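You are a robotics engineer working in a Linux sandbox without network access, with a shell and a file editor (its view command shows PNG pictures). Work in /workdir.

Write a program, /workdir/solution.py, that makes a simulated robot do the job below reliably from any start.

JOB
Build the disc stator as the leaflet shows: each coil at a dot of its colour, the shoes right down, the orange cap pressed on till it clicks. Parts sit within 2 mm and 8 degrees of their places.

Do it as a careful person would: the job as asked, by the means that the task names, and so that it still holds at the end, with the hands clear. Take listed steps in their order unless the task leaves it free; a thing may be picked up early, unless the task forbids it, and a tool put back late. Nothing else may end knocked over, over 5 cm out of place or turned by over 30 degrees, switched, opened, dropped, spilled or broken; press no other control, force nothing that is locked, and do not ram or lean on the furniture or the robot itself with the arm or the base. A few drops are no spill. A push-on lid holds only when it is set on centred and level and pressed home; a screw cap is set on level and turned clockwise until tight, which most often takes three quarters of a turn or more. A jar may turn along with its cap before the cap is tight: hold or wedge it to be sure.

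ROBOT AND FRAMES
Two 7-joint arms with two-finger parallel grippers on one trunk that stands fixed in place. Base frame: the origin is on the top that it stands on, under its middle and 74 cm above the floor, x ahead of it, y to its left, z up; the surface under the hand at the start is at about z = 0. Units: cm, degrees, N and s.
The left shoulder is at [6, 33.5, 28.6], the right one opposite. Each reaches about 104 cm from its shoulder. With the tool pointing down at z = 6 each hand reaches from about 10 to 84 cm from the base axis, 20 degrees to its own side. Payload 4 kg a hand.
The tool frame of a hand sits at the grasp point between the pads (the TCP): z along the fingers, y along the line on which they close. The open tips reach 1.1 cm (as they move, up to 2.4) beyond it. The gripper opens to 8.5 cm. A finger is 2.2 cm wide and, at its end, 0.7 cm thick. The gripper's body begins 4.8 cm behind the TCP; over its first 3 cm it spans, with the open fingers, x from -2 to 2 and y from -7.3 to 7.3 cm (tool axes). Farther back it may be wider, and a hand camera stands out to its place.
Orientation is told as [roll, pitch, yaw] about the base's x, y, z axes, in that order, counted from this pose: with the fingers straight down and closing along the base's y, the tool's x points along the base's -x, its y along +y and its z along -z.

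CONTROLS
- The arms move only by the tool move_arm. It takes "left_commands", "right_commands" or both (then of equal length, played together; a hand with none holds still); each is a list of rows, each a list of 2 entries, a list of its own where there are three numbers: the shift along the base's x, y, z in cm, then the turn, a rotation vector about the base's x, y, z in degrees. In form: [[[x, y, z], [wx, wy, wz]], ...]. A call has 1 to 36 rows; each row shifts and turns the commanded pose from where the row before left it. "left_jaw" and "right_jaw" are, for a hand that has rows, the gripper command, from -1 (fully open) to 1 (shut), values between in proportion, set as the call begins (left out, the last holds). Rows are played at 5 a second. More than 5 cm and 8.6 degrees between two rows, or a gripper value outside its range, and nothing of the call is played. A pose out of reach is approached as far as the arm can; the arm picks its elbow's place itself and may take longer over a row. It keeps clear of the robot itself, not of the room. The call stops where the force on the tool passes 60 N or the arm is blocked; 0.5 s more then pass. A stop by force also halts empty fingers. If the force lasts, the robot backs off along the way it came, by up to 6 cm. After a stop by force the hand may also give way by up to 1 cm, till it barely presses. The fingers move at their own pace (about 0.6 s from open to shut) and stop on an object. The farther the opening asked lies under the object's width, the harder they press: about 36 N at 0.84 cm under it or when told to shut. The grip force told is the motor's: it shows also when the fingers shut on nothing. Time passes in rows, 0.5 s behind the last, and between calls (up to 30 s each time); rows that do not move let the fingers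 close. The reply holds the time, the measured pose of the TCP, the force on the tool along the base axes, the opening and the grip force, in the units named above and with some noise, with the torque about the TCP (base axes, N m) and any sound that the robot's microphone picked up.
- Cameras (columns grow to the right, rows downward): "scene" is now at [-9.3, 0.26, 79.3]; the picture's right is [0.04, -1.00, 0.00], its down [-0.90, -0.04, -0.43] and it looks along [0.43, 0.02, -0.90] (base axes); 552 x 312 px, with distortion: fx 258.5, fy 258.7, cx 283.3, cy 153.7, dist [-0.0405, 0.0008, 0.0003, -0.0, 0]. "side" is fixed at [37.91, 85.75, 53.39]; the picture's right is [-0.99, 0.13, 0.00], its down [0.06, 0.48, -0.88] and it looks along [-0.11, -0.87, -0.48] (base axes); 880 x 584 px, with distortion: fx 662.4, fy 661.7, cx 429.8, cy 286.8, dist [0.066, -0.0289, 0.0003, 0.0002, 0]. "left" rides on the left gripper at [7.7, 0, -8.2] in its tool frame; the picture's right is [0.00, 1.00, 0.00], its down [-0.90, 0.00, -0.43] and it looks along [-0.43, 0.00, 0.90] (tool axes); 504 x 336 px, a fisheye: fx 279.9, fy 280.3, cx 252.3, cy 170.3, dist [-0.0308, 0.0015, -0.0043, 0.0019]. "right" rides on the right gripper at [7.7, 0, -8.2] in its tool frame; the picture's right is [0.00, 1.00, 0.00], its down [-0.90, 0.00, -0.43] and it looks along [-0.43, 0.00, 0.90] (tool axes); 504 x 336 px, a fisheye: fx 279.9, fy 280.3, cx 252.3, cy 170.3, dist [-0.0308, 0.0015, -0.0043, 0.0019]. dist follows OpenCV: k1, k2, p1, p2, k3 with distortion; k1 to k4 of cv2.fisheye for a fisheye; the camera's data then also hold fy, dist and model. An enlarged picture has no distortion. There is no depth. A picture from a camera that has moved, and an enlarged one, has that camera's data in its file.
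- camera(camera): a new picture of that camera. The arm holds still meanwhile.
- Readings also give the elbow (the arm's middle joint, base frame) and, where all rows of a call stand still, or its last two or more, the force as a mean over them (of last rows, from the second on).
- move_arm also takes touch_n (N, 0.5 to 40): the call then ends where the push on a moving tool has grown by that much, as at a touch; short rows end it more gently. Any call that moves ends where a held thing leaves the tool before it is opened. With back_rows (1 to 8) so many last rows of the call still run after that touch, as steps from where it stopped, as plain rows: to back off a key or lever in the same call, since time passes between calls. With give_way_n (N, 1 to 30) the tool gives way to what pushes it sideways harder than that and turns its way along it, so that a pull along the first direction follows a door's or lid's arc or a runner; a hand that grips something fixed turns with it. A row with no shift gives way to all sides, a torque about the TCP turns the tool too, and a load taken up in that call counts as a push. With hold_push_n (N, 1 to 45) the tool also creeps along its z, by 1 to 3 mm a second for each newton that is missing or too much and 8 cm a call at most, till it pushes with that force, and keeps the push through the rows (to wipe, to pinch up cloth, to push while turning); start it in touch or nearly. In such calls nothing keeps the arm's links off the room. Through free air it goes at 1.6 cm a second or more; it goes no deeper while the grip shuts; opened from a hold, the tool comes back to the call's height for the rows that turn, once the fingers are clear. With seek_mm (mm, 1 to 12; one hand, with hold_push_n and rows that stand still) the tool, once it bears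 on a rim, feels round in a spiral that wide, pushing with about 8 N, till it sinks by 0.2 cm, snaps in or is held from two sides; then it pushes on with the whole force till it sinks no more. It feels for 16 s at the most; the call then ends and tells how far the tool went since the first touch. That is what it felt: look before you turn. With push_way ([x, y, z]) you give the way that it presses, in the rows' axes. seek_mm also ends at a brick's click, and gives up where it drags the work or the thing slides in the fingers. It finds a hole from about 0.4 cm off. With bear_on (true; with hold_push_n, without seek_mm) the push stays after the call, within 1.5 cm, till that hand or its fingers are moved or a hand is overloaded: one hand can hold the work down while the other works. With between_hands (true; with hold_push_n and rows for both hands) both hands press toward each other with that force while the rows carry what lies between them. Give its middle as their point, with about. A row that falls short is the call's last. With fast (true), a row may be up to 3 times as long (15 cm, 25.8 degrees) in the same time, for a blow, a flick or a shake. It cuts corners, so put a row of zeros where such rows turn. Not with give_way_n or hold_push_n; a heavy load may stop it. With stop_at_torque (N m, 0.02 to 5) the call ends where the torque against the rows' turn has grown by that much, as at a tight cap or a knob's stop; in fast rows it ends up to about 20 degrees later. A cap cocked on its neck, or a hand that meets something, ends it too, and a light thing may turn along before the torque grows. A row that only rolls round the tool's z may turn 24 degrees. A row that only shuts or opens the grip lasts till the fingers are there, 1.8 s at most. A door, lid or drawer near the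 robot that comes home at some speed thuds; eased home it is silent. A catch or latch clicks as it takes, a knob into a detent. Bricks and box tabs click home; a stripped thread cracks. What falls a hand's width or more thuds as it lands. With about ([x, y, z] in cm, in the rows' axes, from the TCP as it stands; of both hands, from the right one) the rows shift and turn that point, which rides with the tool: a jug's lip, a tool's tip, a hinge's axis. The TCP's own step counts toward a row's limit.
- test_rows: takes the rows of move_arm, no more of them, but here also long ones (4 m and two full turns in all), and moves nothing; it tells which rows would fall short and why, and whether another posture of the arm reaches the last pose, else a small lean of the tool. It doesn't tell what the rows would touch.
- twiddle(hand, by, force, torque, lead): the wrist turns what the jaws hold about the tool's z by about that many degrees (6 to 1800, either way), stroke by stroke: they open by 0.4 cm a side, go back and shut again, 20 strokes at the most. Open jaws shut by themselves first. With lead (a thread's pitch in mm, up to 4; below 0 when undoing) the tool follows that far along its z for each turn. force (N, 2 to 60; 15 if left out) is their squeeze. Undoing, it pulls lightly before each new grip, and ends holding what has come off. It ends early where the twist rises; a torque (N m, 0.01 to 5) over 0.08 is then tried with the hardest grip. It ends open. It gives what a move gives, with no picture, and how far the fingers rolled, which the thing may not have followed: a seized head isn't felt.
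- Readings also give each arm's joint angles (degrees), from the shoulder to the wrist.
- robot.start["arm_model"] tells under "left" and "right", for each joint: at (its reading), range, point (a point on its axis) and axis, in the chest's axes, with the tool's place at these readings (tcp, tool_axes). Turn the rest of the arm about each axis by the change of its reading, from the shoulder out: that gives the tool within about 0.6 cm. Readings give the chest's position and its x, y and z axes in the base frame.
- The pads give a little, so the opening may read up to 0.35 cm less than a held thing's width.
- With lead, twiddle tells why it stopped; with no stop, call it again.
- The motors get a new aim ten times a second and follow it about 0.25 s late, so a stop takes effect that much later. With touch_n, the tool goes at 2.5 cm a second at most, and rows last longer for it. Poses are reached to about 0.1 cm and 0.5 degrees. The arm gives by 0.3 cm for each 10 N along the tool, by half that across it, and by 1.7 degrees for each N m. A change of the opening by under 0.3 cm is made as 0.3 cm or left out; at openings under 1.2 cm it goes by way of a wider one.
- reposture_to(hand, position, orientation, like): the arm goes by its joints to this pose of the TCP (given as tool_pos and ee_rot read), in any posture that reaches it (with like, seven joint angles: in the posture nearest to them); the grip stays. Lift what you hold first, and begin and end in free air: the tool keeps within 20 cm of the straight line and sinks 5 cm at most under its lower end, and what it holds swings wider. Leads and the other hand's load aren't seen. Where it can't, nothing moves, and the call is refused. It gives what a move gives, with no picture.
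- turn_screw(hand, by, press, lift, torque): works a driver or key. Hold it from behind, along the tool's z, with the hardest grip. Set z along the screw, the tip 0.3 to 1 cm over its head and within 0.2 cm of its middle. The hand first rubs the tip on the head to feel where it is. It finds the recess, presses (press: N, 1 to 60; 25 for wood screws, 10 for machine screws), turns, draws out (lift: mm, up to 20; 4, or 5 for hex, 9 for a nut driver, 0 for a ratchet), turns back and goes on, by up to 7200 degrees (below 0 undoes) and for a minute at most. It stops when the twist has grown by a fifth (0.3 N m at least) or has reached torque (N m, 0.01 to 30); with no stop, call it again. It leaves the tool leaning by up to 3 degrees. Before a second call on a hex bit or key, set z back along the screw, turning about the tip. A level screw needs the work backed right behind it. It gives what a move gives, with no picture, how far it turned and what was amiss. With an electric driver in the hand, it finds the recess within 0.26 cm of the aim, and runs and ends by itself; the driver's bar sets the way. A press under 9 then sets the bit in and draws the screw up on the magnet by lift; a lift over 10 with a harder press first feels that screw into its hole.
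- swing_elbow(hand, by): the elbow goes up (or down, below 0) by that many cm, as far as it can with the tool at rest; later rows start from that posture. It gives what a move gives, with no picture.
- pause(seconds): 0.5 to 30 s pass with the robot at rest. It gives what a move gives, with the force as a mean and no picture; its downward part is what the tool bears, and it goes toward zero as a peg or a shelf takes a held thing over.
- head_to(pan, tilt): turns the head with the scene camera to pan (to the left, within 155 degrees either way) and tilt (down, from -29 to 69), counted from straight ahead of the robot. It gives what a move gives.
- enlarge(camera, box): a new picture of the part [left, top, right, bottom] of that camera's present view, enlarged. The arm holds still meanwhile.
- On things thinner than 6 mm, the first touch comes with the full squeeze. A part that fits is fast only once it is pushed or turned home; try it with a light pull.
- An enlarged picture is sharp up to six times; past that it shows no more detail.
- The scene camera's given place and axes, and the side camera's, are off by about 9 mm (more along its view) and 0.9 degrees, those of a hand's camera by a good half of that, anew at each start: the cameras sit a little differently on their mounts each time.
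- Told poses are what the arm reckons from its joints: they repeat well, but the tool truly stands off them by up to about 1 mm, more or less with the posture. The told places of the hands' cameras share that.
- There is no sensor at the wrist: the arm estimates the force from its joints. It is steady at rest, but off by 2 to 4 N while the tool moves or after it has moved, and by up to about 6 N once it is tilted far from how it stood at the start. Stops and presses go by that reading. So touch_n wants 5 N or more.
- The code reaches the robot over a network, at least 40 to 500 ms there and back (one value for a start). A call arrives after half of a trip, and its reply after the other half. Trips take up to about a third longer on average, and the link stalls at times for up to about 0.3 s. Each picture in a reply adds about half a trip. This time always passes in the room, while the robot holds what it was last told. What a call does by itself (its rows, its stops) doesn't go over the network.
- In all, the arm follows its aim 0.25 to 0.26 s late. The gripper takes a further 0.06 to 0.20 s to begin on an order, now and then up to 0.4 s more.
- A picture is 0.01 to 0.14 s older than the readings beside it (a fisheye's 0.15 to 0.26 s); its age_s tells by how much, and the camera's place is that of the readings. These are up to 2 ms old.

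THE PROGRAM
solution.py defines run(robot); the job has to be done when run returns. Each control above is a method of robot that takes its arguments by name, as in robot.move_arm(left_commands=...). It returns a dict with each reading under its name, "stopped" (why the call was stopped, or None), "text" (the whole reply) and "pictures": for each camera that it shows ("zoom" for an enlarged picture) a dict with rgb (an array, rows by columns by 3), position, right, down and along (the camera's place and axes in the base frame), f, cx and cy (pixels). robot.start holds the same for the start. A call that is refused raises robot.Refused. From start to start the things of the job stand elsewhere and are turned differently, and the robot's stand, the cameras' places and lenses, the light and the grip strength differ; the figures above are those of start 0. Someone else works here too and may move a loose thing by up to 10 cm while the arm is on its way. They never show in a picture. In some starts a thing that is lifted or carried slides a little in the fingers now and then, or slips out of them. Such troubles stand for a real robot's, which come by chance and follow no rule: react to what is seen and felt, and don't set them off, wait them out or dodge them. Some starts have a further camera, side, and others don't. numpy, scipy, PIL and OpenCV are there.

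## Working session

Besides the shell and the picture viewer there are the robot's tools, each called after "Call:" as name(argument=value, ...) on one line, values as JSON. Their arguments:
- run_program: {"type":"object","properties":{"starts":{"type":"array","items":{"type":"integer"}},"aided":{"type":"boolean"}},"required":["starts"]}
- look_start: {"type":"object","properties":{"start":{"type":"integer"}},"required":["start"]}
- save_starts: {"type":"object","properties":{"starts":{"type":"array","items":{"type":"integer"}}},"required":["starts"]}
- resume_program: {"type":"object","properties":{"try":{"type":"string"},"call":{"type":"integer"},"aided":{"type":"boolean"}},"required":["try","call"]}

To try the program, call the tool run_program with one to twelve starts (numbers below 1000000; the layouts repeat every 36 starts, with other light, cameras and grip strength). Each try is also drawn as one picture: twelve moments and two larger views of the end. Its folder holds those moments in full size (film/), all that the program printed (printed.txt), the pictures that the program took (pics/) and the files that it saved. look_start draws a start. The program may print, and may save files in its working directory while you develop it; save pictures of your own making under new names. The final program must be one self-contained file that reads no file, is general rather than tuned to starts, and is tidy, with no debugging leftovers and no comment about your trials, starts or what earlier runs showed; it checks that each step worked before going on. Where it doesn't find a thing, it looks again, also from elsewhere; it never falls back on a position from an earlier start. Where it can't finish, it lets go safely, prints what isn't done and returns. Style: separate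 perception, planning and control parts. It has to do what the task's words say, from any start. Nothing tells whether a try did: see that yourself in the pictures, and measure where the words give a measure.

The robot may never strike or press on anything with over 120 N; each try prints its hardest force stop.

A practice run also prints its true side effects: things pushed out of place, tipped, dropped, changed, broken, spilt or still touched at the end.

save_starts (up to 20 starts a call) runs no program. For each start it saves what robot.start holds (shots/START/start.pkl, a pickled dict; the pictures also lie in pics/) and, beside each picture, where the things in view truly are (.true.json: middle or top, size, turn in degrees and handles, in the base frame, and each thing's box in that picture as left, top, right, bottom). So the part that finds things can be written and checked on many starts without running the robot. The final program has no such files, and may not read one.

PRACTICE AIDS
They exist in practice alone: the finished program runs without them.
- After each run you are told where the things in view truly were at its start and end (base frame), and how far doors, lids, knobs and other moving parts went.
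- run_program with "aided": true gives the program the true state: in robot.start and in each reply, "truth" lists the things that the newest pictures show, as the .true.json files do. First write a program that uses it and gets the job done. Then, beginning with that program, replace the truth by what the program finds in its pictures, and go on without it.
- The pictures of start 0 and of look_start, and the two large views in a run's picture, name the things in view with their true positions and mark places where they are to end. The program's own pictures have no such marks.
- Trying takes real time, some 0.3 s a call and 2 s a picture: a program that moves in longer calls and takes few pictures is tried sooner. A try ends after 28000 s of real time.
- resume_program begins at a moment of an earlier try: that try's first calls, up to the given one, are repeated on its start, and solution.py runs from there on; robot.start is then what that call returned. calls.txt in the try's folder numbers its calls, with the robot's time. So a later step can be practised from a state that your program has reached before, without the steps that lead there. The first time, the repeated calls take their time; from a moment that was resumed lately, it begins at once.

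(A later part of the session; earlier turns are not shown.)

```bash
cd /workdir && cat src/s2*.py src/s3*.py
```

```text
# =============================================================================
# Perception: measuring things in pictures
# =============================================================================

# Paints as: hue, spread of the hue, least saturation.
HUES = {"red": (0, 11, 0.45), "orange": (22, 9, 0.6), "yellow": (45, 12, 0.55), "green": (140, 40, 0.3),
        "blue": (216, 18, 0.42)}


def likeness(rgb, paint):
    """How much each colour of an array looks like a paint, from 0 to 1."""
    hsv = cv2.cvtColor(np.asarray(rgb, np.float32).reshape(-1, 1, 3), cv2.COLOR_RGB2HSV)
    hue, saturation, value = hsv.reshape(np.shape(rgb)).T
    if paint == "plain":
        return np.clip((0.5 - saturation) / 0.15, 0, 1).T
    middle, spread, least = HUES[paint]
    like = np.clip(2 - 1.5 * np.abs(wrap(hue - middle)) / spread, 0, 1)
    like *= np.clip(0.5 + 2.5 * (saturation / least - 1), 0, 1) * np.clip(value / 15 - 1, 0, 1)
    return like.T


class View:
    """A picture and the camera that took it."""

    def __init__(self, picture, correction=np.eye(4), tool=None, screens=()):
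        self.rgb = cv2.GaussianBlur(np.asarray(picture["rgb"], np.float32), (0, 0), 0.7)
        self.size = np.array(self.rgb.shape[1::-1])
        axes = Rotation.from_matrix(np.transpose([picture[k] for k in ("right", "down", "along")]))
        self.told = make_pose(picture["position"], axes.as_matrix())
        self.pose = correction @ self.told
        self.focal = np.array([picture["f"], picture.get("fy", picture["f"])])
        self.centre = np.array([picture["cx"], picture["cy"]])
        self.fisheye = picture.get("model") == "fisheye"
        self.dist = np.asarray(picture.get("dist", np.zeros(5)))
        self.tool = tool            # the pose of the hand that carries the camera
        self.screens = screens      # that hand's fingers

    @property
    def eye(self):
        return self.pose[:3, 3]

    def bend(self, flat):
        """The lens's effect on ideal picture coordinates."""
        r = np.maximum(np.linalg.norm(flat, axis=-1, keepdims=True), 1e-9)
        if self.fisheye:
            angle = np.arctan(r)
            return flat * angle / r * np.polyval([*self.dist[3::-1], 1], angle ** 2)
        return flat * np.polyval([self.dist[1], self.dist[0], 1], np.minimum(r, 2.5) ** 2)

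    def project(self, points, pose=None):
        pose = self.pose if pose is None else pose
        local = (points - pose[:3, 3]) @ pose[:3, :3]
        return self.bend(local[..., :2] / np.maximum(local[..., 2:], 1e-3)) * self.focal + self.centre

    def on_level(self, pixels, z):
        """Where the rays through pixels meet a level plane."""
        bent = flat = (np.asarray(pixels, float) - self.centre) / self.focal
        for _ in range(30):
            flat = flat + bent - self.bend(flat)
        rays = np.concatenate([flat, np.ones_like(flat[..., :1])], -1) @ self.pose[:3, :3].T
        return self.eye + rays * (z - self.eye[2]) / np.minimum(rays[..., 2:], -1e-3)

    def shows(self, points, border=3):
        pixels = self.project(points)
        return np.all((pixels > border) & (pixels < self.size - 1 - border), axis=-1)

    def clear(self, points, others=()):
        """Which points are in the picture and not behind a finger or one of the other things."""
        clear = self.shows(points)
        for thing in (*self.screens, *others):
            clear &= ~thing.hides(points, self.eye)
        return clear

    def scale(self, point):
        """Pixels to a centimetre at a point."""
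        return self.focal[0] / np.linalg.norm(point - self.eye)

    def colours(self, pixels):
        pixels = np.clip(pixels, -1e4, 1e4).astype(np.float32)
        rows = pixels.reshape(len(pixels), -1, 2)
        colours = cv2.remap(self.rgb, rows, None, cv2.INTER_LINEAR, borderMode=cv2.BORDER_REPLICATE)
        return colours.reshape(*pixels.shape[:-1], 3)

    def plan_view(self, centre, half, cell):
        """The picture laid on the level plane through centre: colours and points, x along the columns."""
        line = np.arange(-half, half + 1) * cell
        points = centre + np.stack([*np.meshgrid(line, line), np.zeros((len(line),) * 2)], -1)
        return self.colours(self.project(points)), points

    def edges_near(self, pixels, normals, reach):
        """The plainest edge along each normal: how far off it lies, and its strength from 0 to 1."""
        steps = np.arange(-reach - 1.5, reach + 1.6, 0.5)
        line = pixels[:, None] + steps[:, None] * normals[:, None]
        aside = (normals[:, ::-1] * (1, -1))[:, None]
        profile = np.mean([self.colours(line + k * aside) for k in (-1.5, 0, 1.5)], axis=0)
        slope, steps = np.linalg.norm(profile[:, 2:] - profile[:, :-2], axis=2), steps[1:-1]
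        low, peak, high = slope[:, :-2], slope[:, 1:-1], slope[:, 2:]
        strength = peak / (peak + 4 + 0.04 * profile[:, 2:-2].mean(2)) * ((peak >= low) & (peak > high))
        offsets = steps[1:-1] + 0.25 * (low - high) / np.minimum(low - 2 * peak + high, -1e-6)
        best = np.argmax(strength ** 2 * np.exp(-0.5 * (steps[1:-1] / reach) ** 2), axis=1)
        rows = np.arange(len(pixels))
        return np.clip(offsets[rows, best], -reach - 1, reach + 1), strength[rows, best]


@dataclass
class Trace:
    """A thing's edge points, and where one picture shows them."""
    view: View
    points: np.ndarray      # in the thing's frame
    pixels: np.ndarray
    normals: np.ndarray
    weights: np.ndarray

    def misses(self, pose, camera=None):
        return ((self.view.project(carry(pose, self.points), camera) - self.pixels) * self.normals).sum(1)


def outline_in(view, thing, others):
    """The edge points of a thing that a view should show: indices, weights, pixels, normals there."""
    shape, pose = thing.shape, thing.pose
    points = carry(pose, shape.points)
    weights = shape.edge_weights(carry(inverse(pose), view.eye[None])[0]) * view.clear(points, others)
    seen = np.flatnonzero(weights)
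    pixels = view.project(points[seen])
    way = unit(view.project(points[seen] + 0.01 * shape.tangents[seen] @ pose[:3, :3].T) - pixels)
    return seen, weights[seen], pixels, way[:, ::-1] * (1, -1)


def trace(view, thing, others, reach):
    seen, weights, pixels, normals = outline_in(view, thing, others)
    offsets, strength = view.edges_near(pixels, normals, reach) if len(seen) else np.zeros((2, 0))
    return Trace(view, thing.shape.points[seen], pixels + offsets[:, None] * normals, normals, weights * strength)


def fit(views, thing, slack, others=(), axes=np.eye(3), reach=0.3):
    """The thing, moved so that its edges meet those in the pictures.

    slack tells how far it may plausibly shift along and turn about the axes.
    """
    def moved(change):
        rotation = spin(axes @ change[3:])
        return make_pose(thing.middle + axes @ change[:3], rotation) @ shifted(thing.pose, -thing.middle)

    change, nudges = np.zeros(6), np.diag([0.01] * 3 + [0.2] * 3)
    stiffness = np.diag(1 / np.square(slack))
    if not thing.shape.period:
        axis = thing.pose[:3, 2] @ axes
        stiffness[3:, 3:] += 100 * np.outer(axis, axis)
    for share in (1.0, 0.7, 0.45, 0.3, 0.15, 0.0):
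        now = Thing(thing.shape, moved(change))
        reaches = [max(1.5, share * reach * view.scale(now.middle)) for view in views]
        traces = [trace(view, now, others, pixels) for view, pixels in zip(views, reaches)]
        weights = np.concatenate([t.weights for t in traces])
        noise = np.concatenate([np.full(len(t.weights), 0.4 * pixels) for t, pixels in zip(traces, reaches)])

        def misses(change):
            return np.concatenate([t.misses(moved(change)) for t in traces]) / noise

        slopes = np.transpose([(misses(change + nudge) - misses(change)) / nudge.sum() for nudge in nudges])
        for _ in range(4):
            miss = misses(change)
            weighted = slopes.T * (0.25 * weights / (1 + miss ** 2))
            change = change - np.linalg.solve(weighted @ slopes + stiffness, weighted @ miss + stiffness @ change)
    found = Thing(thing.shape, moved(change))
    scores, amounts = np.transpose([support(view, found, others) for view in views])
    found.score, found.evidence = scores.min(), scores @ np.sqrt(amounts)
    return found


def support(view, thing, others=()):
    """How well a picture bears out a thing's edges, from 0 to 1, and how much of them it shows."""
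    seen, weights, pixels, normals = outline_in(view, thing, others)
    if len(seen) < 10:
        return 0.0, 0.0
    play = max(1.0, 0.04 * view.scale(thing.middle))
    across = (normals[:, ::-1] * (1, -1))
    places = pixels[:, None] + np.array([-play, 0, play])[:, None] * normals[:, None]
    slopes = [np.square(view.colours(places + 0.7 * way[:, None]) - view.colours(places - 0.7 * way[:, None])).sum(2)
              for way in (normals, across)]
    floor = np.square(2.5 + 0.025 * view.colours(places).mean(2))
    agreement = ((slopes[0] - slopes[1]) / (slopes[0] + slopes[1] + floor)) @ (0.25, 0.5, 0.25)
    whole = thing.shape.edge_weights(carry(inverse(thing.pose), view.eye[None])[0]).sum()
    return agreement @ weights / max(weights.sum(), 0.6 * whole), weights.sum()


def painted(view, thing, others=()):
    """The share of a thing's rim that has its paint."""
    shape = thing.shape
    rim = (shape.level[:, 2] > 0) & (shape.points[:, 2] > shape.height - 0.2)
    points = shape.points[rim] - 0.2 * shape.wall[rim]
    points[:, 2] = shape.height if carry(inverse(thing.pose), view.eye[None])[0, 2] > shape.height / 2 else 0
    points = carry(thing.pose, points)
    points = points[view.clear(points, others)]
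    return float(likeness(view.colours(view.project(points)), shape.paint).mean()) if len(points) else 0.0


def edge_field(colours):
    """Two maps whose product with (cos 2a, sin 2a) tells how plainly an edge faces the direction a."""
    dx, dy = (cv2.Sobel(colours, cv2.CV_32F, k, 1 - k, scale=1 / 8) for k in (1, 0))
    xx, yy, xy = (dx * dx).sum(2), (dy * dy).sum(2), (dx * dy).sum(2)
    total = xx + yy + np.square(2 + 0.02 * colours.mean(2))
    return cv2.GaussianBlur(np.dstack([(xx - yy) / total, 2 * xy / total]), (0, 0), 0.8)


def guesses(view, shape, centre, reach, rotations, floor, count):
    """The poses near a point, in the given rotations, whose edges best match a picture."""
    centre = np.array([*centre[:2], floor + shape.height / 2])
    cell = max(1.0 / view.scale(centre), shape.radius / 30)
    poses = shape.lying(rotations, *centre[:2], floor)
    weights = shape.edge_weights(carry(inverse(poses), view.eye[None])[:, 0])

    def laid_flat(points):
        rays = carry(poses, points) - view.eye
        return (view.eye + rays * (centre[2] - view.eye[2]) / rays[..., 2:] - centre)[..., :2] / cell

    flat = laid_flat(shape.points)
    way = unit(laid_flat(shape.points + 0.01 * shape.tangents) - flat)
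    facing = np.stack([way[..., 1] ** 2 - way[..., 0] ** 2, -2 * way[..., 0] * way[..., 1]], -1)
    facing *= (weights / np.sqrt(weights.sum(1, keepdims=True)))[..., None]
    half, steps = int(np.abs(flat).max()) + 2, int(reach / cell) + 1
    colours, points = view.plan_view(centre, half + steps, cell)
    field = edge_field(colours) * view.shows(points)[..., None]
    best, which = np.full((2 * steps + 1,) * 2, -1.0, np.float32), np.zeros((2 * steps + 1,) * 2, int)
    for k, spots in enumerate(np.rint(flat).astype(int) + half):
        pattern = np.zeros((2 * half + 1, 2 * half + 1, 2), np.float32)
        np.add.at(pattern, (spots[:, 1], spots[:, 0]), facing[k])
        scores = cv2.matchTemplate(field, pattern, cv2.TM_CCORR)
        which[scores > best] = k
        best = np.maximum(best, scores)
    peaks = np.argwhere(best >= cv2.dilate(best, np.ones((5, 5))))
    peaks = peaks[np.argsort(-best[tuple(peaks.T)])[:count]]
    return [shifted(poses[which[row, column]], ((column - steps) * cell, (row - steps) * cell, 0))
            for row, column in peaks]


# =============================================================================
# Perception: finding things
# =============================================================================

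RESTING = (1.0, 1.0, 0.1, 1.5, 1.5, 10.0)       # slack of a thing on a known floor
LOOSE = (1.0, 1.0, 0.6, 6.0, 6.0, 10.0)         # slack where the floor is not sure


def matches(view, shape, centre, reach, others=(), floors=(0.0,), toppled=False, slack=RESTING):
    """Ways in which a thing of this shape may lie near a point, the best first."""
    rotations = shape.rests(toppled)
    upright = rotations[:, 2, 2] > 0.99
    found = []
    for floor, group in itertools.product(floors, (upright, ~upright)):
        for pose in guesses(view, shape, centre, reach, rotations[group], floor, 3) if group.any() else ():
            thing = Thing(shape, pose)
            if painted(view, thing, others) > 0.2:
                play = slack if thing.upright else (*slack[:3], 5, 5, 10)
                found.append(fit([view], thing, play, others, reach=0.15 * shape.radius ** 0.8))
    for thing in found:
        paint = min(1.0, painted(view, thing, others) / 0.5)
        thing.score, thing.evidence = thing.score * paint, thing.evidence * paint
    return sorted(found, key=credit, reverse=True)


def credit(thing):
    return thing.evidence * (1.0 if thing.upright else 0.9)


def refit(view, thing, slack, others, axes):
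    """A held thing's pose, also where it has slid or turned in the fingers."""
    slips = [(x, z, tilt) for x in (0, -0.4, 0.4) for z in (0, 0.4, 0.8, -0.4) for tilt in (0, -9, 9)]
    best = None
    for x, z, tilt in sorted(slips, key=lambda slip: abs(slip[0]) + abs(slip[1]) + abs(slip[2]) / 20):
        slip = make_pose(thing.middle + axes @ (x, 0, z), spin(tilt * axes[:, 1]))
        found = fit([view], Thing(thing.shape, slip @ shifted(thing.pose, -thing.middle)), slack, others, axes, 0.35)
        if best is None or found.score > best.score + 0.04:
            best = found
        if best.score > 0.62:
            break
    return best


def blobs(view, shape, centre, radius, others, count):
    """The likeliest places of a shape within radius of a point, by its paint and size alone."""
    cell = shape.radius / 6
    colours, points = view.plan_view(np.array([*centre[:2], 0.7 * shape.height]), int(radius / cell) + 8, cell)
    signal = -np.log(colours.mean(2) + 5) if shape.paint == "plain" else likeness(colours, shape.paint)
    contrast = cv2.GaussianBlur(signal, (0, 0), 2.8) - cv2.GaussianBlur(signal, (0, 0), 6)
    peak = (contrast >= cv2.dilate(contrast, np.ones((7, 7)))) & (contrast > 0.025)
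    places = points[peak][np.argsort(-contrast[peak])]
    places = places[np.linalg.norm(places[:, :2] - centre[:2], axis=1) < radius]
    return places[view.clear(places, others)][:count]


def distinct(things):
    """The things that do not overlap a better one, the best first."""
    kept = []
    for thing in sorted(things, key=lambda thing: -thing.score):
        if all(distance(thing.middle, other.middle) > 0.8 * (thing.shape.half.min() + other.shape.half.min())
               for other in kept):
            kept.append(thing)
    return kept


def sightings(view, shape, centre, radius, others=(), count=5, **how):
    """The things of a shape that a picture shows within radius of a point."""
    if shape.radius > 5:
        return distinct(matches(view, shape, centre, radius, others))
    found = [matches(view, shape, place, 0.6 * shape.radius, others, **how)[:1]
             for place in blobs(view, shape, centre, radius, others, count)]
    return distinct(sum(found, []))


def tiles(pixels, size, zoom=3.3):
    """Overlapping boxes, each to be enlarged, that cover the given pixels of a picture."""
    box = size / zoom
    low, high = pixels.min(0), pixels.max(0)
    counts = np.ceil((high - low - box) / (0.82 * box)).astype(int) + 1
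    lines = [np.clip(np.linspace(low[k], high[k] - box[k], max(1, counts[k])), 0, size[k] - box[k]) for k in (0, 1)]
    corners = [np.array(corner) for corner in itertools.product(*lines)]
    return [(*corner, *(corner + box)) for corner in corners
            if np.all((pixels > corner + 0.1 * box) & (pixels < corner + 0.9 * box), axis=1).sum() > 2]


def find_leaflet(view, nest):
    """The leaflet, which stands near the nest and faces it."""
    poses = np.array([flat_pose(*nest.pose[:2, 3], 0, yaw) @ flat_pose(away, aside) @ LEAFLET_LEAN
                      for yaw in range(0, 360, 3) for away in np.arange(12, 34, 1.5)
                      for aside in np.arange(-12, 13, 1.5)])
    points = carry(poses, LEAFLET.points)
    pixels = view.project(points)
    way = unit(view.project(carry(poses, LEAFLET.points + 0.01 * LEAFLET.tangents)) - pixels)
    columns, rows = np.clip(np.rint(pixels), 0, view.size - 1).astype(int).transpose(2, 0, 1)
    field = cv2.GaussianBlur(edge_field(view.rgb), (0, 0), 1.2)[rows, columns]
    facing = field[..., 0] * (way[..., 1] ** 2 - way[..., 0] ** 2) - 2 * field[..., 1] * way[..., 0] * way[..., 1]
    scores = (facing * view.shows(points)).mean(1)
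    found = [fit([view], Thing(LEAFLET, pose), (3, 3, 0.3, 0.7, 0.7, 5), reach=1.5)
             for pose in poses[np.argsort(-scores)[:15]]]
    return max(found, key=lambda thing: thing.score)


def dot_colours(views, yoke):
    """The colour of each tooth's dot; there are two of each."""
    dots = carry(yoke.pose, np.array([DOT_RADIUS * slot[:3, 0] + (PLATE_TOP + 0.01) * Z for slot in SLOTS]))
    votes = {colour: sum(likeness(view.colours(view.project(dots)), colour) * view.clear(dots, [yoke])
                         for view in views) for colour in COIL_COLOURS}
    return max(set(itertools.permutations(COIL_COLOURS * 2)),
               key=lambda order: sum(votes[colour][k] for k, colour in enumerate(order)))


def calibrate(views, yokes, others):
    """How a hand's camera sits off its told place, in the tool's frame, and the yoke's pose.

    Each view comes with the yoke as it was fitted in that view alone.
    """
    traces = [trace(view, yoke, others, 1.5) for view, yoke in zip(views, yokes)]
    first = yokes[0].pose
    steps = [round(wrap(yaw_of(yoke.pose) - yaw_of(first)) / 60) * 60 for yoke in yokes]

    def unpack(x):
        return make_pose(x[:3], spin(x[3:6])), flat_pose(x[6], x[7], 0, x[8])

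    def misses(x):
        mount, pose = unpack(x)
        rows = [t.misses(pose @ flat_pose(0, 0, 0, step), t.view.tool @ mount @ inverse(t.view.tool) @ t.view.told)
                * np.sqrt(t.weights) for t, step in zip(traces, steps)]
        return np.concatenate([*rows, x[:6]])

    start = [0, 0, 0, 0, 0, 0, *first[:2, 3], yaw_of(first)]
    solution = least_squares(misses, start, loss="soft_l1")
    return *unpack(solution.x), float(np.median(np.abs(solution.fun)))
```

```bash
cd /workdir && cat src/s4*.py src/s5*.py
```

```text
# =============================================================================
# Planning: reach and clearance
# =============================================================================

JOINT_MARGIN = 4.0
FINGER_PLAY = 1.4       # how much wider than a part the fingers open to take it
STAND_OFF = 4.0         # how far short of a grasp the hand takes its last look


class Linkage:
    """The kinematics of one arm, for many poses at a time."""

    def __init__(self, model, chest):
        self.limits = np.array(model["range"], float)
        self.axes = unit(np.array(model["axis"], float))
        self.points = np.vstack([model["point"], model["tcp"]]) + chest
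        points, rotations = self.frames(-np.array([model["at"]]))
        self.points = points[0]
        self.axes = np.round([rotations[0, k] @ self.axes[k] for k in range(7)])
        self.flange = np.round(rotations[0, 6] @ np.transpose(model["tool_axes"]))
        self.signs = self.axes.sum(1)
        self.upper, self.fore, self.hand = np.diff(self.points[1::2, 2])
        self.shoulder = np.array([*self.points[0, :2], self.points[1, 2]])

    def frames(self, joints):
        """The places of the joints and the tool, and the rotations of the links."""
        points, rotations = [np.tile(self.points[0], (len(joints), 1))], [np.eye(3)]
        for k in range(7):
            rotations.append(rotations[-1] @ turn(self.axes[k], joints[:, k]))
            points.append(points[-1] + rotations[-1] @ (self.points[k + 1] - self.points[k]))
        return np.stack(points, 1), np.stack(rotations[1:], 1)

    def wrists(self, poses):
        return poses[..., :3, 3] - self.hand * poses[..., :3, 2]

    def solve(self, poses):
        """The joint angles with the elbow up, and how far they keep from their limits."""
        wrists, joints = self.wrists(poses), np.zeros((len(poses), 7))
        aim = wrists - self.shoulder
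        for _ in range(4):
            span = ((aim ** 2).sum(1) - self.upper ** 2 - self.fore ** 2) / (2 * self.upper * self.fore)
            elbow = np.arccos(np.clip(span, -1, 1))
            lift = np.arctan2(np.hypot(aim[:, 0], aim[:, 1]), aim[:, 2])
            lift -= np.arctan2(self.fore * np.sin(elbow), self.upper + self.fore * np.cos(elbow))
            joints[:, [0, 1, 3]] = np.degrees([np.arctan2(aim[:, 1], aim[:, 0]), lift, elbow]).T
            joints[:, [0, 1, 3]] *= self.signs[[0, 1, 3]]
            points, rotations = self.frames(joints)
            miss = wrists - points[:, 5]
            aim = aim + np.clip(miss, -3, 3)
        rest = np.swapaxes(rotations[:, 3], 1, 2) @ poses[:, :3, :3] @ self.flange.T
        joints[:, 4:] = self.signs[4:] * np.degrees([
            np.arctan2(rest[:, 1, 2], rest[:, 0, 2]), np.arccos(np.clip(rest[:, 2, 2], -1, 1)),
            np.arctan2(rest[:, 2, 1], -rest[:, 2, 0])]).T
        margin = np.minimum(joints - self.limits[:, 0], self.limits[:, 1] - joints)
        margin[:, 3] = np.minimum(margin[:, 3], joints[:, 3] - 15)
        margin[:, 5] = np.minimum(margin[:, 5], joints[:, 5] - 10)
        return joints, np.where(np.linalg.norm(miss, axis=1) < 0.3, margin.min(1), -90)

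    def swing(self, start, goal, rolls):
        """Poses from start to goal that go round the arm's base; rolls are the last joint's angles."""
        ends, share = np.array([start, goal]), np.linspace(0, 1, 30)
        out = (self.wrists(ends) - self.shoulder)[:, :2]
        bearings = np.degrees(np.arctan2(out[:, 1], out[:, 0]))
        own = turn(Z, -bearings) @ ends[:, :3, :3] @ turn(Z, -self.signs[6] * np.asarray(rolls))
        bearing, radius, roll, height = (np.interp(share, (0, 1), v) for v in (
            bearings, np.linalg.norm(out, axis=1), rolls, ends[:, 2, 3]))
        rotations = turn(Z, bearing) @ spin(share[:, None] * spin_of(own[1] @ own[0].T)) @ own[0]
        rotations = rotations @ turn(Z, self.signs[6] * roll)
        positions = self.shoulder + turn(Z, bearing)[:, :, 0] * radius[:, None] + self.hand * rotations[:, :, 2]
        positions[:, 2] = height
        return make_pose(positions, rotations)


@dataclass
class Block:
    """An obstacle: a box about its pose, with its upright edges rounded."""
    pose: np.ndarray
    half: tuple
    rounding: float = 0.0
    berth: float = 0.0

    def __post_init__(self):
        self.size = np.linalg.norm(self.half) + self.berth

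    def gaps(self, points):
        out = np.abs((points - self.pose[:3, 3]) @ self.pose[:3, :3]) - self.half
        level = out[..., :2] + self.rounding
        level = np.linalg.norm(np.maximum(level, 0), axis=-1) + np.minimum(level.max(-1), 0) - self.rounding
        outside = np.hypot(np.maximum(level, 0), np.maximum(out[..., 2], 0))
        return outside + np.minimum(np.maximum(level, out[..., 2]), 0) - self.berth


def column(foot, head, radius, berth=1.5):
    foot, head = np.array(foot, float), np.array(head, float)
    rotation = Rotation.align_vectors([head - foot], [Z])[0].as_matrix()
    return Block(make_pose((foot + head) / 2, rotation), (radius, radius, np.linalg.norm(head - foot) / 2),
                 radius, berth)


def blocks_of(thing):
    if thing.shape is LEAFLET:
        return [Block(thing.pose @ flat_pose(0, 0, -6), (*LEAFLET.half, 6), berth=1.5)]
    blocks = []
    for prism in thing.shape.prisms:
        centre = prism.outline.mean(0)
        frame = flat_pose(0, 0, 0, np.degrees(np.arctan2(*centre[::-1])) if np.linalg.norm(centre) > 2 else 0)
        outline = placed(prism.outline, inverse(frame))
        half = np.ptp(outline, axis=0) / 2
        rounding = 0 if len(outline) == 4 else half.min() * (1 if np.isclose(*half) else 0.6)
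        middle = flat_pose(*(outline.min(0) + half), (prism.top + prism.bottom) / 2)
        blocks.append(Block(thing.pose @ frame @ middle, (*(half + thing.doubt), (prism.top - prism.bottom) / 2),
                            rounding + thing.doubt))
    return blocks


HEAD_MOUNT = [column((0, 0, 0), (0, 0, 5.5), 5.3), column((0, 0, 0), (-9, 0, 75), 2.3),
              Block(flat_pose(2.0, 0, 9.5), (5.3, 2.5, 2.3), berth=1.5)]


def load_balls(load):
    """Balls that cover a held thing, whose pose is given in the tool's frame."""
    corners = carry(load.pose, load.shape.corners)
    return np.column_stack([corners, np.zeros(len(corners))])[::max(1, len(corners) // 30) | 1]


class Space:
    """Where one arm may go among the given things."""

    def __init__(self, linkages, hand, things):
        self.linkage = linkages[hand]
        self.blocks = HEAD_MOUNT + [block for thing in things for block in blocks_of(thing)]
        self.blocks += [column(arm.shoulder * (1, 1, 0), arm.shoulder + 6 * Z, 5.0) for arm in linkages.values()]
        self.blocks += [column(arm.shoulder, arm.shoulder + 45 * Z, 9.0) for name, arm in linkages.items()
                        if name != hand]

    def gaps(self, poses, balls):
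        """How clear of the table and the obstacles the balls keep in each pose, up to 4 cm."""
        centres = carry(poses, balls[:, :3])
        gaps = centres[..., 2] - balls[:, 3]
        for block in self.blocks:
            near = np.linalg.norm(centres - block.pose[:3, 3], axis=-1) - balls[:, 3] < block.size + 4
            if near.any():
                gaps[near] = np.minimum(gaps[near], block.gaps(centres[near]) - balls[np.nonzero(near)[1], 3])
        return np.minimum(gaps.min(-1), 4)

    def costs(self, poses, balls, least=0.03, back=0.0):
        """How awkward each pose is, with the way back from it along the tool; infinite if it can't be."""
        costs = np.zeros(len(poses))
        for pose in [poses] + [poses @ flat_pose(0, 0, -back * share) for share in (0.4, 1) if back]:
            margins = self.linkage.solve(pose)[1]
            costs[margins < JOINT_MARGIN] = np.inf
            open_ = np.isfinite(costs)
            gaps = self.gaps(pose[open_], balls)
            costs[open_] += np.where(gaps < least, np.inf, 0.5 * np.maximum(0, 20 - margins[open_]))
        return costs

    def route(self, start, roll, goal, balls):
        """The lowest free way for the tool, as poses; None if there is none."""
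        goal_roll = self.linkage.solve(goal[None])[0][0, 6]
        least = min(1.2, self.gaps(np.array([start, goal]), balls).min() - 0.1)
        for height in (0, 9, 13, 20, 28, 36, 44):
            ends = [shifted(pose, Z * max(0, height - pose[2, 3])) for pose in (start, goal)]
            direct = self.linkage.swing(*ends, (roll, goal_roll))
            ways = [direct]
            for pull in (12, 24):
                inward = unit((self.linkage.shoulder - direct[15, :3, 3]) * (1, 1, 0))
                ways.append(shifted(direct, np.outer(np.sin(np.linspace(0, np.pi, 30)), pull * inward)))
            for way in ways:
                poses = np.concatenate([straight(start, ends[0], 4), way, straight(ends[1], goal, 4)])
                joints, margins = self.linkage.solve(poses[4:])
                if (margins.min() > 1 and np.abs(np.diff(joints, axis=0)).max() < 60
                        and self.gaps(poses, balls).min() > least):
                    return poses
        return None

    def viewpoint(self, point, away, like, balls):
        """A pose from which the hand's camera sees a point from about above, turned nearly as like is."""
        leans = [np.eye(3)] + [turn(turn(Z, way) @ Y, lean) for lean in (12, 24, 36, 48) for way in range(0, 360, 30)]
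        rotations = (np.array(leans)[:, None] @ turn(Z, np.arange(0, 360, 20)) @ TOOL_DOWN).reshape(-1, 3, 3)
        rotations = np.concatenate([like[None, :3, :3], rotations])
        sight = turn(Y, -12) @ Z
        poses = make_pose(point - rotations @ (CAMERA + away * sight), rotations)
        line = [(*(CAMERA + length * sight), -0.7) for length in np.arange(3, away - 6, 2.0)]
        costs = self.costs(poses, np.vstack([balls, line]), least=1.0)
        costs += np.degrees(np.arccos(np.clip(-(rotations @ sight)[:, 2], -1, 1)))
        costs += 0.15 * np.linalg.norm(spin_of(rotations @ like[:3, :3].T), axis=1)
        return poses[costs.argmin()] if np.isfinite(costs.min()) else None


def straight(start, goal, count):
    """Poses along the straight way from start to goal, without the start."""
    share = np.arange(1, count + 1)[:, None] / count
    rotations = spin(share * spin_of(goal[:3, :3] @ start[:3, :3].T)) @ start[:3, :3]
    return make_pose(start[:3, 3] + share * (goal[:3, 3] - start[:3, 3]), rotations)


# =============================================================================
# Planning: grasps
# =============================================================================

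@dataclass
class Plan:
    """Take a thing with a hand in a pose, and bring it to a goal: its seat, or a better place to lie."""
    hand: str
    grasp: np.ndarray
    width: float
    goal: np.ndarray
    cost: float
    seats: bool


def gripped_prism(shape):
    return max(shape.prisms, key=lambda prism: prism.top)


def fitting_grasps(thing):
    """Grasps from straight above that leave room for the fingers in the stator: poses and width."""
    shape = thing.shape
    width = 2 * gripped_prism(shape).outline[:, 0].max()
    yaws = (90, 270) if shape.period == 360 else np.arange(0, 360, 15)
    grips = make_pose(Z * (shape.pinch + finger_reach(width)), turn(Z, yaws) @ TOOL_DOWN)
    return thing.pose @ grips, width


def leaning_grasps(thing):
    """All grasps across a thing, however it lies, as groups of: poses, width, costs."""
    prism = gripped_prism(thing.shape)
    centre = carry(thing.pose, Z[None] * (prism.top + prism.bottom) / 2)[0]
    floor = carry(thing.pose, thing.shape.corners)[:, 2].min()
    own_yaws = np.arange(0, 180, 15)
    ways = turn(Z, own_yaws)[:, :, 0] @ thing.pose[:3, :3].T
    if not thing.upright and tilt_of(thing.pose) < 172:
        level = unit(np.cross(thing.pose[:3, 2], Z))
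        ways = np.vstack([ways[np.abs(ways[:, 2]) < 0.25], level])
    lows = {floor + thing.shape.pinch, floor + 0.5} if thing.upright else {floor + 0.3, floor + 0.7, floor + 1.2}
    for way in ways:
        own_way = way @ thing.pose[:3, :3]
        across = prism.outline @ own_way[:2]
        width = np.ptp(across)
        middle = centre + way * (across.max() + across.min()) / 2
        poses, costs = [], []
        for side, lean, low in itertools.product((1, -1), range(-56, 57, 8), lows):
            closing = side * unit(way * (1, 1, 0))
            rotation = turn(closing, lean) @ np.transpose([np.cross(closing, -Z), closing, -Z])
            sine, cosine = np.sin(np.radians(abs(lean))), np.cos(np.radians(lean))
            aside = 0.5 * min(1, abs(lean) / 16) if middle[2] - low < 0.7 else 0
            depth = min(1.1, (middle[2] - low - (HALF_FINGER - aside) * sine) / cosine)
            if depth > -0.3:
                tip = middle + rotation @ (aside * np.sign(rotation[2, 0]), 0, depth)
                poses.append(make_pose(tip - finger_reach(width) * rotation[:, 2], rotation))
                costs.append(0.5 * abs(lean) + 12 * max(0, 0.6 - depth))
        skew = abs(own_way[1]) * (1.3 - abs(own_way[1])) if thing.shape.period == 360 else 0
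        if poses:
            yield np.array(poses), width, np.array(costs) + 30 * skew + 60 * abs(way[2])


def plan_fitting(space, hand, thing, seats):
    """The best way to take an upright thing straight to one of its seats, or None."""
    if not thing.upright:
        return None
    grasps, width = fitting_grasps(thing)
    balls = hand_balls(width + FINGER_PLAY)
    taking = space.costs(grasps, balls, back=STAND_OFF)
    rolls = space.linkage.solve(grasps)[0][:, 6]
    plans = []
    for seat in seats if np.isfinite(taking).any() else ():
        setting = seat @ inverse(thing.pose) @ grasps
        joints, margins = space.linkage.solve(setting)
        costs = taking + space.costs(shifted(setting, 6 * Z), balls) + 1.5 * np.maximum(0, 20 - margins)
        costs += 0.02 * np.abs(joints[:, 6] - rolls)
        costs[margins < JOINT_MARGIN] = np.inf
        plans += [Plan(hand, grasp, width, seat, cost, True) for grasp, cost in zip(grasps, costs) if cost < np.inf]
    return min(plans, key=lambda plan: plan.cost, default=None)


def plan_shifting(space, hand, thing, goals, goal_costs):
    """The best way to take a thing, however it lies, and set it down in one of the goal poses."""
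    options = []
    for grasps, width, costs in leaning_grasps(thing):
        costs = costs + space.costs(grasps, hand_balls(width + FINGER_PLAY), back=STAND_OFF)
        options += [(cost, grasp, width) for cost, grasp in zip(costs, grasps) if cost < np.inf]
    best = None
    for cost, grasp, width in sorted(options, key=lambda option: option[0])[:120]:
        if best and best.cost <= cost + goal_costs.min():
            break
        setting = goals @ inverse(thing.pose) @ grasp
        lean = 180 - tilt_of(setting)
        costs = np.where(lean < 60, cost + goal_costs + 0.3 * lean, np.inf)
        near = np.isfinite(costs)
        costs[near] += space.costs(setting[near], hand_balls(width + FINGER_PLAY), least=0.12, back=STAND_OFF)
        if costs.min() < (best.cost if best else np.inf):
            best = Plan(hand, grasp, width, goals[costs.argmin()], costs.min(), False)
    return best


# =============================================================================
# Control
# =============================================================================

PARKING_HEIGHT = 41.0
HIGH_ROAD = 38.0        # above everything on the bench
TOUCH = 7.0


class Setback(Exception):
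    """A step that did not work, and may be tried anew."""


class Dropped(Setback):
    def __init__(self, thing):
        super().__init__(f"the {thing.shape.name} slipped out of the fingers")
        self.thing = thing


def jaw_for(opening):
    return float(np.clip(1 - opening / 4.25, -1, 1))


def rows_along(start, poses, step, swivel=8.0):
    """Rows for move_arm that lead from start through the poses, at an even pace."""
    poses = np.concatenate([start[None], poses])
    turns = spin_of(poses[1:, :3, :3] @ np.swapaxes(poses[:-1, :3, :3], 1, 2))
    shifts = np.diff(poses[:, :3, 3], axis=0)
    lengths = np.maximum(np.linalg.norm(shifts, axis=1) / step, np.linalg.norm(turns, axis=1) / swivel)
    marks = np.concatenate([[0], np.cumsum(lengths + 1e-6)])
    at = np.linspace(0, marks[-1], max(1, int(np.ceil(marks[-1] - 0.01))) + 1)
    k = np.clip(np.searchsorted(marks, at) - 1, 0, len(lengths) - 1)
    share = ((at - marks[k]) / np.diff(marks)[k])[:, None]
    positions, rotations = poses[k, :3, 3] + share * shifts[k], spin(share * turns[k]) @ poses[k, :3, :3]
    return np.stack([np.diff(positions, axis=0), spin_of(rotations[1:] @ np.swapaxes(rotations[:-1], 1, 2))], 1)


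class Body:
    """The robot's controls, told in poses and views."""

    def __init__(self, robot):
        self.robot, self.reading = robot, dict(robot.start)
        chest = np.array(robot.start["chest position"])
        self.linkages = {hand: Linkage(robot.start["arm_model"][hand], chest) for hand in HANDS}
        self.mounts = {}        # how each hand's camera sits off its told place
        self.hand_pictures = {hand: (self.tool(hand), robot.start["pictures"][hand]) for hand in HANDS}

    def call(self, control, **arguments):
        try:
            reply = getattr(self.robot, control)(**arguments)
        except self.robot.Refused as refusal:
            raise Setback(f"{control} was refused: {refusal}") from refusal
        self.reading.update(reply)
        return reply

    def tool(self, hand):
        rotation = Rotation.from_euler("xyz", self.reading[f"{hand}_ee_rot"], degrees=True).as_matrix()
        return make_pose(self.reading[f"{hand}_tool_pos"], rotation @ TOOL_DOWN)

    def joints(self, hand):
        return np.array(self.reading[f"{hand}_joint angles"])

    def opening(self, hand):
        return self.reading[f"{hand}_opening"]

    def play(self, hand, rows, opening=None, **options):
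        """Plays rows, and tells why they stopped, if they did."""
        if opening is not None:
            options[f"{hand}_jaw"] = jaw_for(opening)
        for part in np.array_split(rows, -(-len(rows) // 36)):
            stopped = self.call("move_arm", **{f"{hand}_commands": part.tolist()}, **options)["stopped"]
            if stopped:
                return stopped
        return None

    def follow(self, hand, poses, step=4.0, settle=0, **options):
        rows = rows_along(self.tool(hand), np.reshape(poses, (-1, 4, 4)), step)
        return self.play(hand, np.concatenate([rows, np.zeros((settle, 2, 3))]), **options)

    def stay(self, hand, rows=1, **options):
        return self.play(hand, np.zeros((rows, 2, 3)), **options)

    def reposture(self, hand, pose):
        angles = Rotation.from_matrix(pose[:3, :3] @ TOOL_DOWN).as_euler("xyz", degrees=True)
        like = self.linkages[hand].solve(pose[None])[0][0]
        self.call("reposture_to", hand=hand, position=pose[:3, 3].tolist(), orientation=angles.tolist(),
                  like=like.tolist())

    def at(self, hand, pose, within=0.6):
        tool = self.tool(hand)
        return np.linalg.norm(tool[:3, 3] - pose[:3, 3]) < within and angle_between(tool, pose) < 5 * within

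    def picture(self, camera, box=None):
        if box is None:
            return self.call("camera", camera=camera)["pictures"][camera]
        return self.call("enlarge", camera=camera, box=[int(v) for v in box])["pictures"]["zoom"]

    def hand_view(self, hand, points=None, margin=0.0):
        """What a hand's camera sees, enlarged to the given points and a margin round them."""
        tool, box = self.tool(hand), None
        correction = tool @ self.mounts.get(hand, np.eye(4)) @ inverse(tool)
        if points is not None:
            first_tool, first_picture = self.hand_pictures[hand]
            whole = View(first_picture, correction @ tool @ inverse(first_tool))
            pixels = whole.project(points)
            half = max(45, np.ptp(pixels, axis=0).max() / 2 + margin * whole.scale(points.mean(0)))
            half = np.minimum(half, whole.size / 2)
            centre = np.clip((pixels.min(0) + pixels.max(0)) / 2, half, whole.size - half)
            box = [*(centre - half), *(centre + half)]
        return View(self.picture(hand, box), correction, tool, fingers(tool, self.opening(hand)))


class Mover:
    """Moves one arm at a time over the bench, while the other is parked."""

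    def __init__(self, body, bench):
        self.body, self.bench = body, bench
        self.hand = None        # the arm that is out
        self.load = None        # what it holds, in the tool's frame
        self.grip = 0.0         # the opening at which it took that

    @property
    def tool(self):
        return self.body.tool(self.hand)

    def space(self, hand, but=()):
        return Space(self.body.linkages, hand, [thing for thing in self.bench.obstacles() if thing not in but])

    def parking_pose(self, hand, roll):
        bearing = 95 if hand == "left" else -95
        linkage = self.body.linkages[hand]
        position = linkage.shoulder * (1, 1, 0) + turn(Z, bearing) @ (30, 0, PARKING_HEIGHT)
        yaw = bearing + 180 - linkage.signs[6] * np.clip(roll, -140, 140)
        return make_pose(position, turn(Z, yaw) @ TOOL_DOWN)

    def unfold(self):
        """Parks both arms from the start, with their elbows up."""
        for hand in HANDS:
            tool = self.body.tool(hand)
            self.body.follow(hand, shifted(tool, Z * max(0, PARKING_HEIGHT - tool[2, 3])))
        for hand in HANDS:
            self.body.reposture(hand, self.parking_pose(hand, self.body.joints(hand)[6]))

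    def park(self):
        if self.hand:
            self.travel(self.parking_pose(self.hand, self.body.joints(self.hand)[6]))
        self.hand = None

    def use(self, hand):
        if hand != self.hand:
            self.park()
            self.hand = hand

    def travel(self, goal, opening=None):
        """Brings the tool to a pose, round whatever is in the way."""
        body, hand = self.body, self.hand
        if opening is not None and abs(opening - body.opening(hand)) < 0.3:
            opening = None
        balls = hand_balls(max(body.opening(hand), opening or 0))
        if self.load:
            balls = np.vstack([balls, load_balls(self.load)])
        route = self.space(hand).route(self.tool, body.joints(hand)[6], goal, balls)
        if route is not None:
            stopped = body.follow(hand, route, step=3.5 if self.load else 4.8, settle=1, opening=opening)
            self.check_load()
            if stopped:
                raise Setback(f"the arm was stopped on its way: {stopped}")
        if not body.at(hand, goal):
            self.go_over_the_top(goal, opening)

    def go_over_the_top(self, goal, opening):
        body, hand = self.body, self.hand
        body.follow(hand, shifted(self.tool, Z * max(0, HIGH_ROAD - self.tool[2, 3])), opening=opening)
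        body.reposture(hand, shifted(goal, Z * max(0, HIGH_ROAD - goal[2, 3])))
        self.check_load()
        self.slide(goal)

    def slide(self, goal, step=2.5, opening=None):
        """A short straight move through free air."""
        self.body.follow(self.hand, goal, step=step, settle=1, opening=opening)
        self.check_load()
        if not self.body.at(self.hand, goal):
            raise Setback("the arm did not reach its pose")

    def feel(self, *legs):
        """Moves through legs of (pose, step), and tells whether it touched something on the way."""
        starts = [self.tool] + [pose for pose, _ in legs]
        rows = np.concatenate([rows_along(start, pose[None], step) for start, (pose, step) in zip(starts, legs)])
        touched = self.body.play(self.hand, rows, touch_n=TOUCH)
        self.check_load()
        return touched is not None

    def back_off(self, length):
        self.body.follow(self.hand, self.tool @ flat_pose(0, 0, -length), step=1.5)

    def lift(self, height, step=1.5):
        self.body.follow(self.hand, shifted(self.tool, height * Z), step=step)
        self.check_load()

    def take(self, thing, grasp, width):
        """Goes down round a thing from the stand-off, and shuts the fingers on it."""
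        if self.feel((grasp @ flat_pose(0, 0, -2.6), 0.45), (grasp, 0.45)):
            self.back_off(STAND_OFF)
            raise Setback(f"the fingers met something on the way to the {thing.shape.name}")
        self.body.stay(self.hand, opening=max(0, width - 1.5))
        if not -0.55 < self.body.opening(self.hand) - width < 0.3:
            self.let_go(width + FINGER_PLAY)
            self.back_off(STAND_OFF)
            raise Setback(f"the fingers did not shut on the {thing.shape.name}")
        pose = inverse(self.tool) @ thing.pose
        off_centre = (inverse(grasp) @ thing.pose)[1, 3] - pose[1, 3]
        self.load, self.grip = Thing(thing.shape, shifted(pose, off_centre * Y)), self.body.opening(self.hand)

    def check_load(self):
        if self.load and self.body.opening(self.hand) < self.grip - 0.9:
            lost, self.load = Thing(self.load.shape, self.tool @ self.load.pose), None
            raise Dropped(lost)

    def let_go(self, opening):
        self.body.stay(self.hand, opening=opening)
        self.load = None
```

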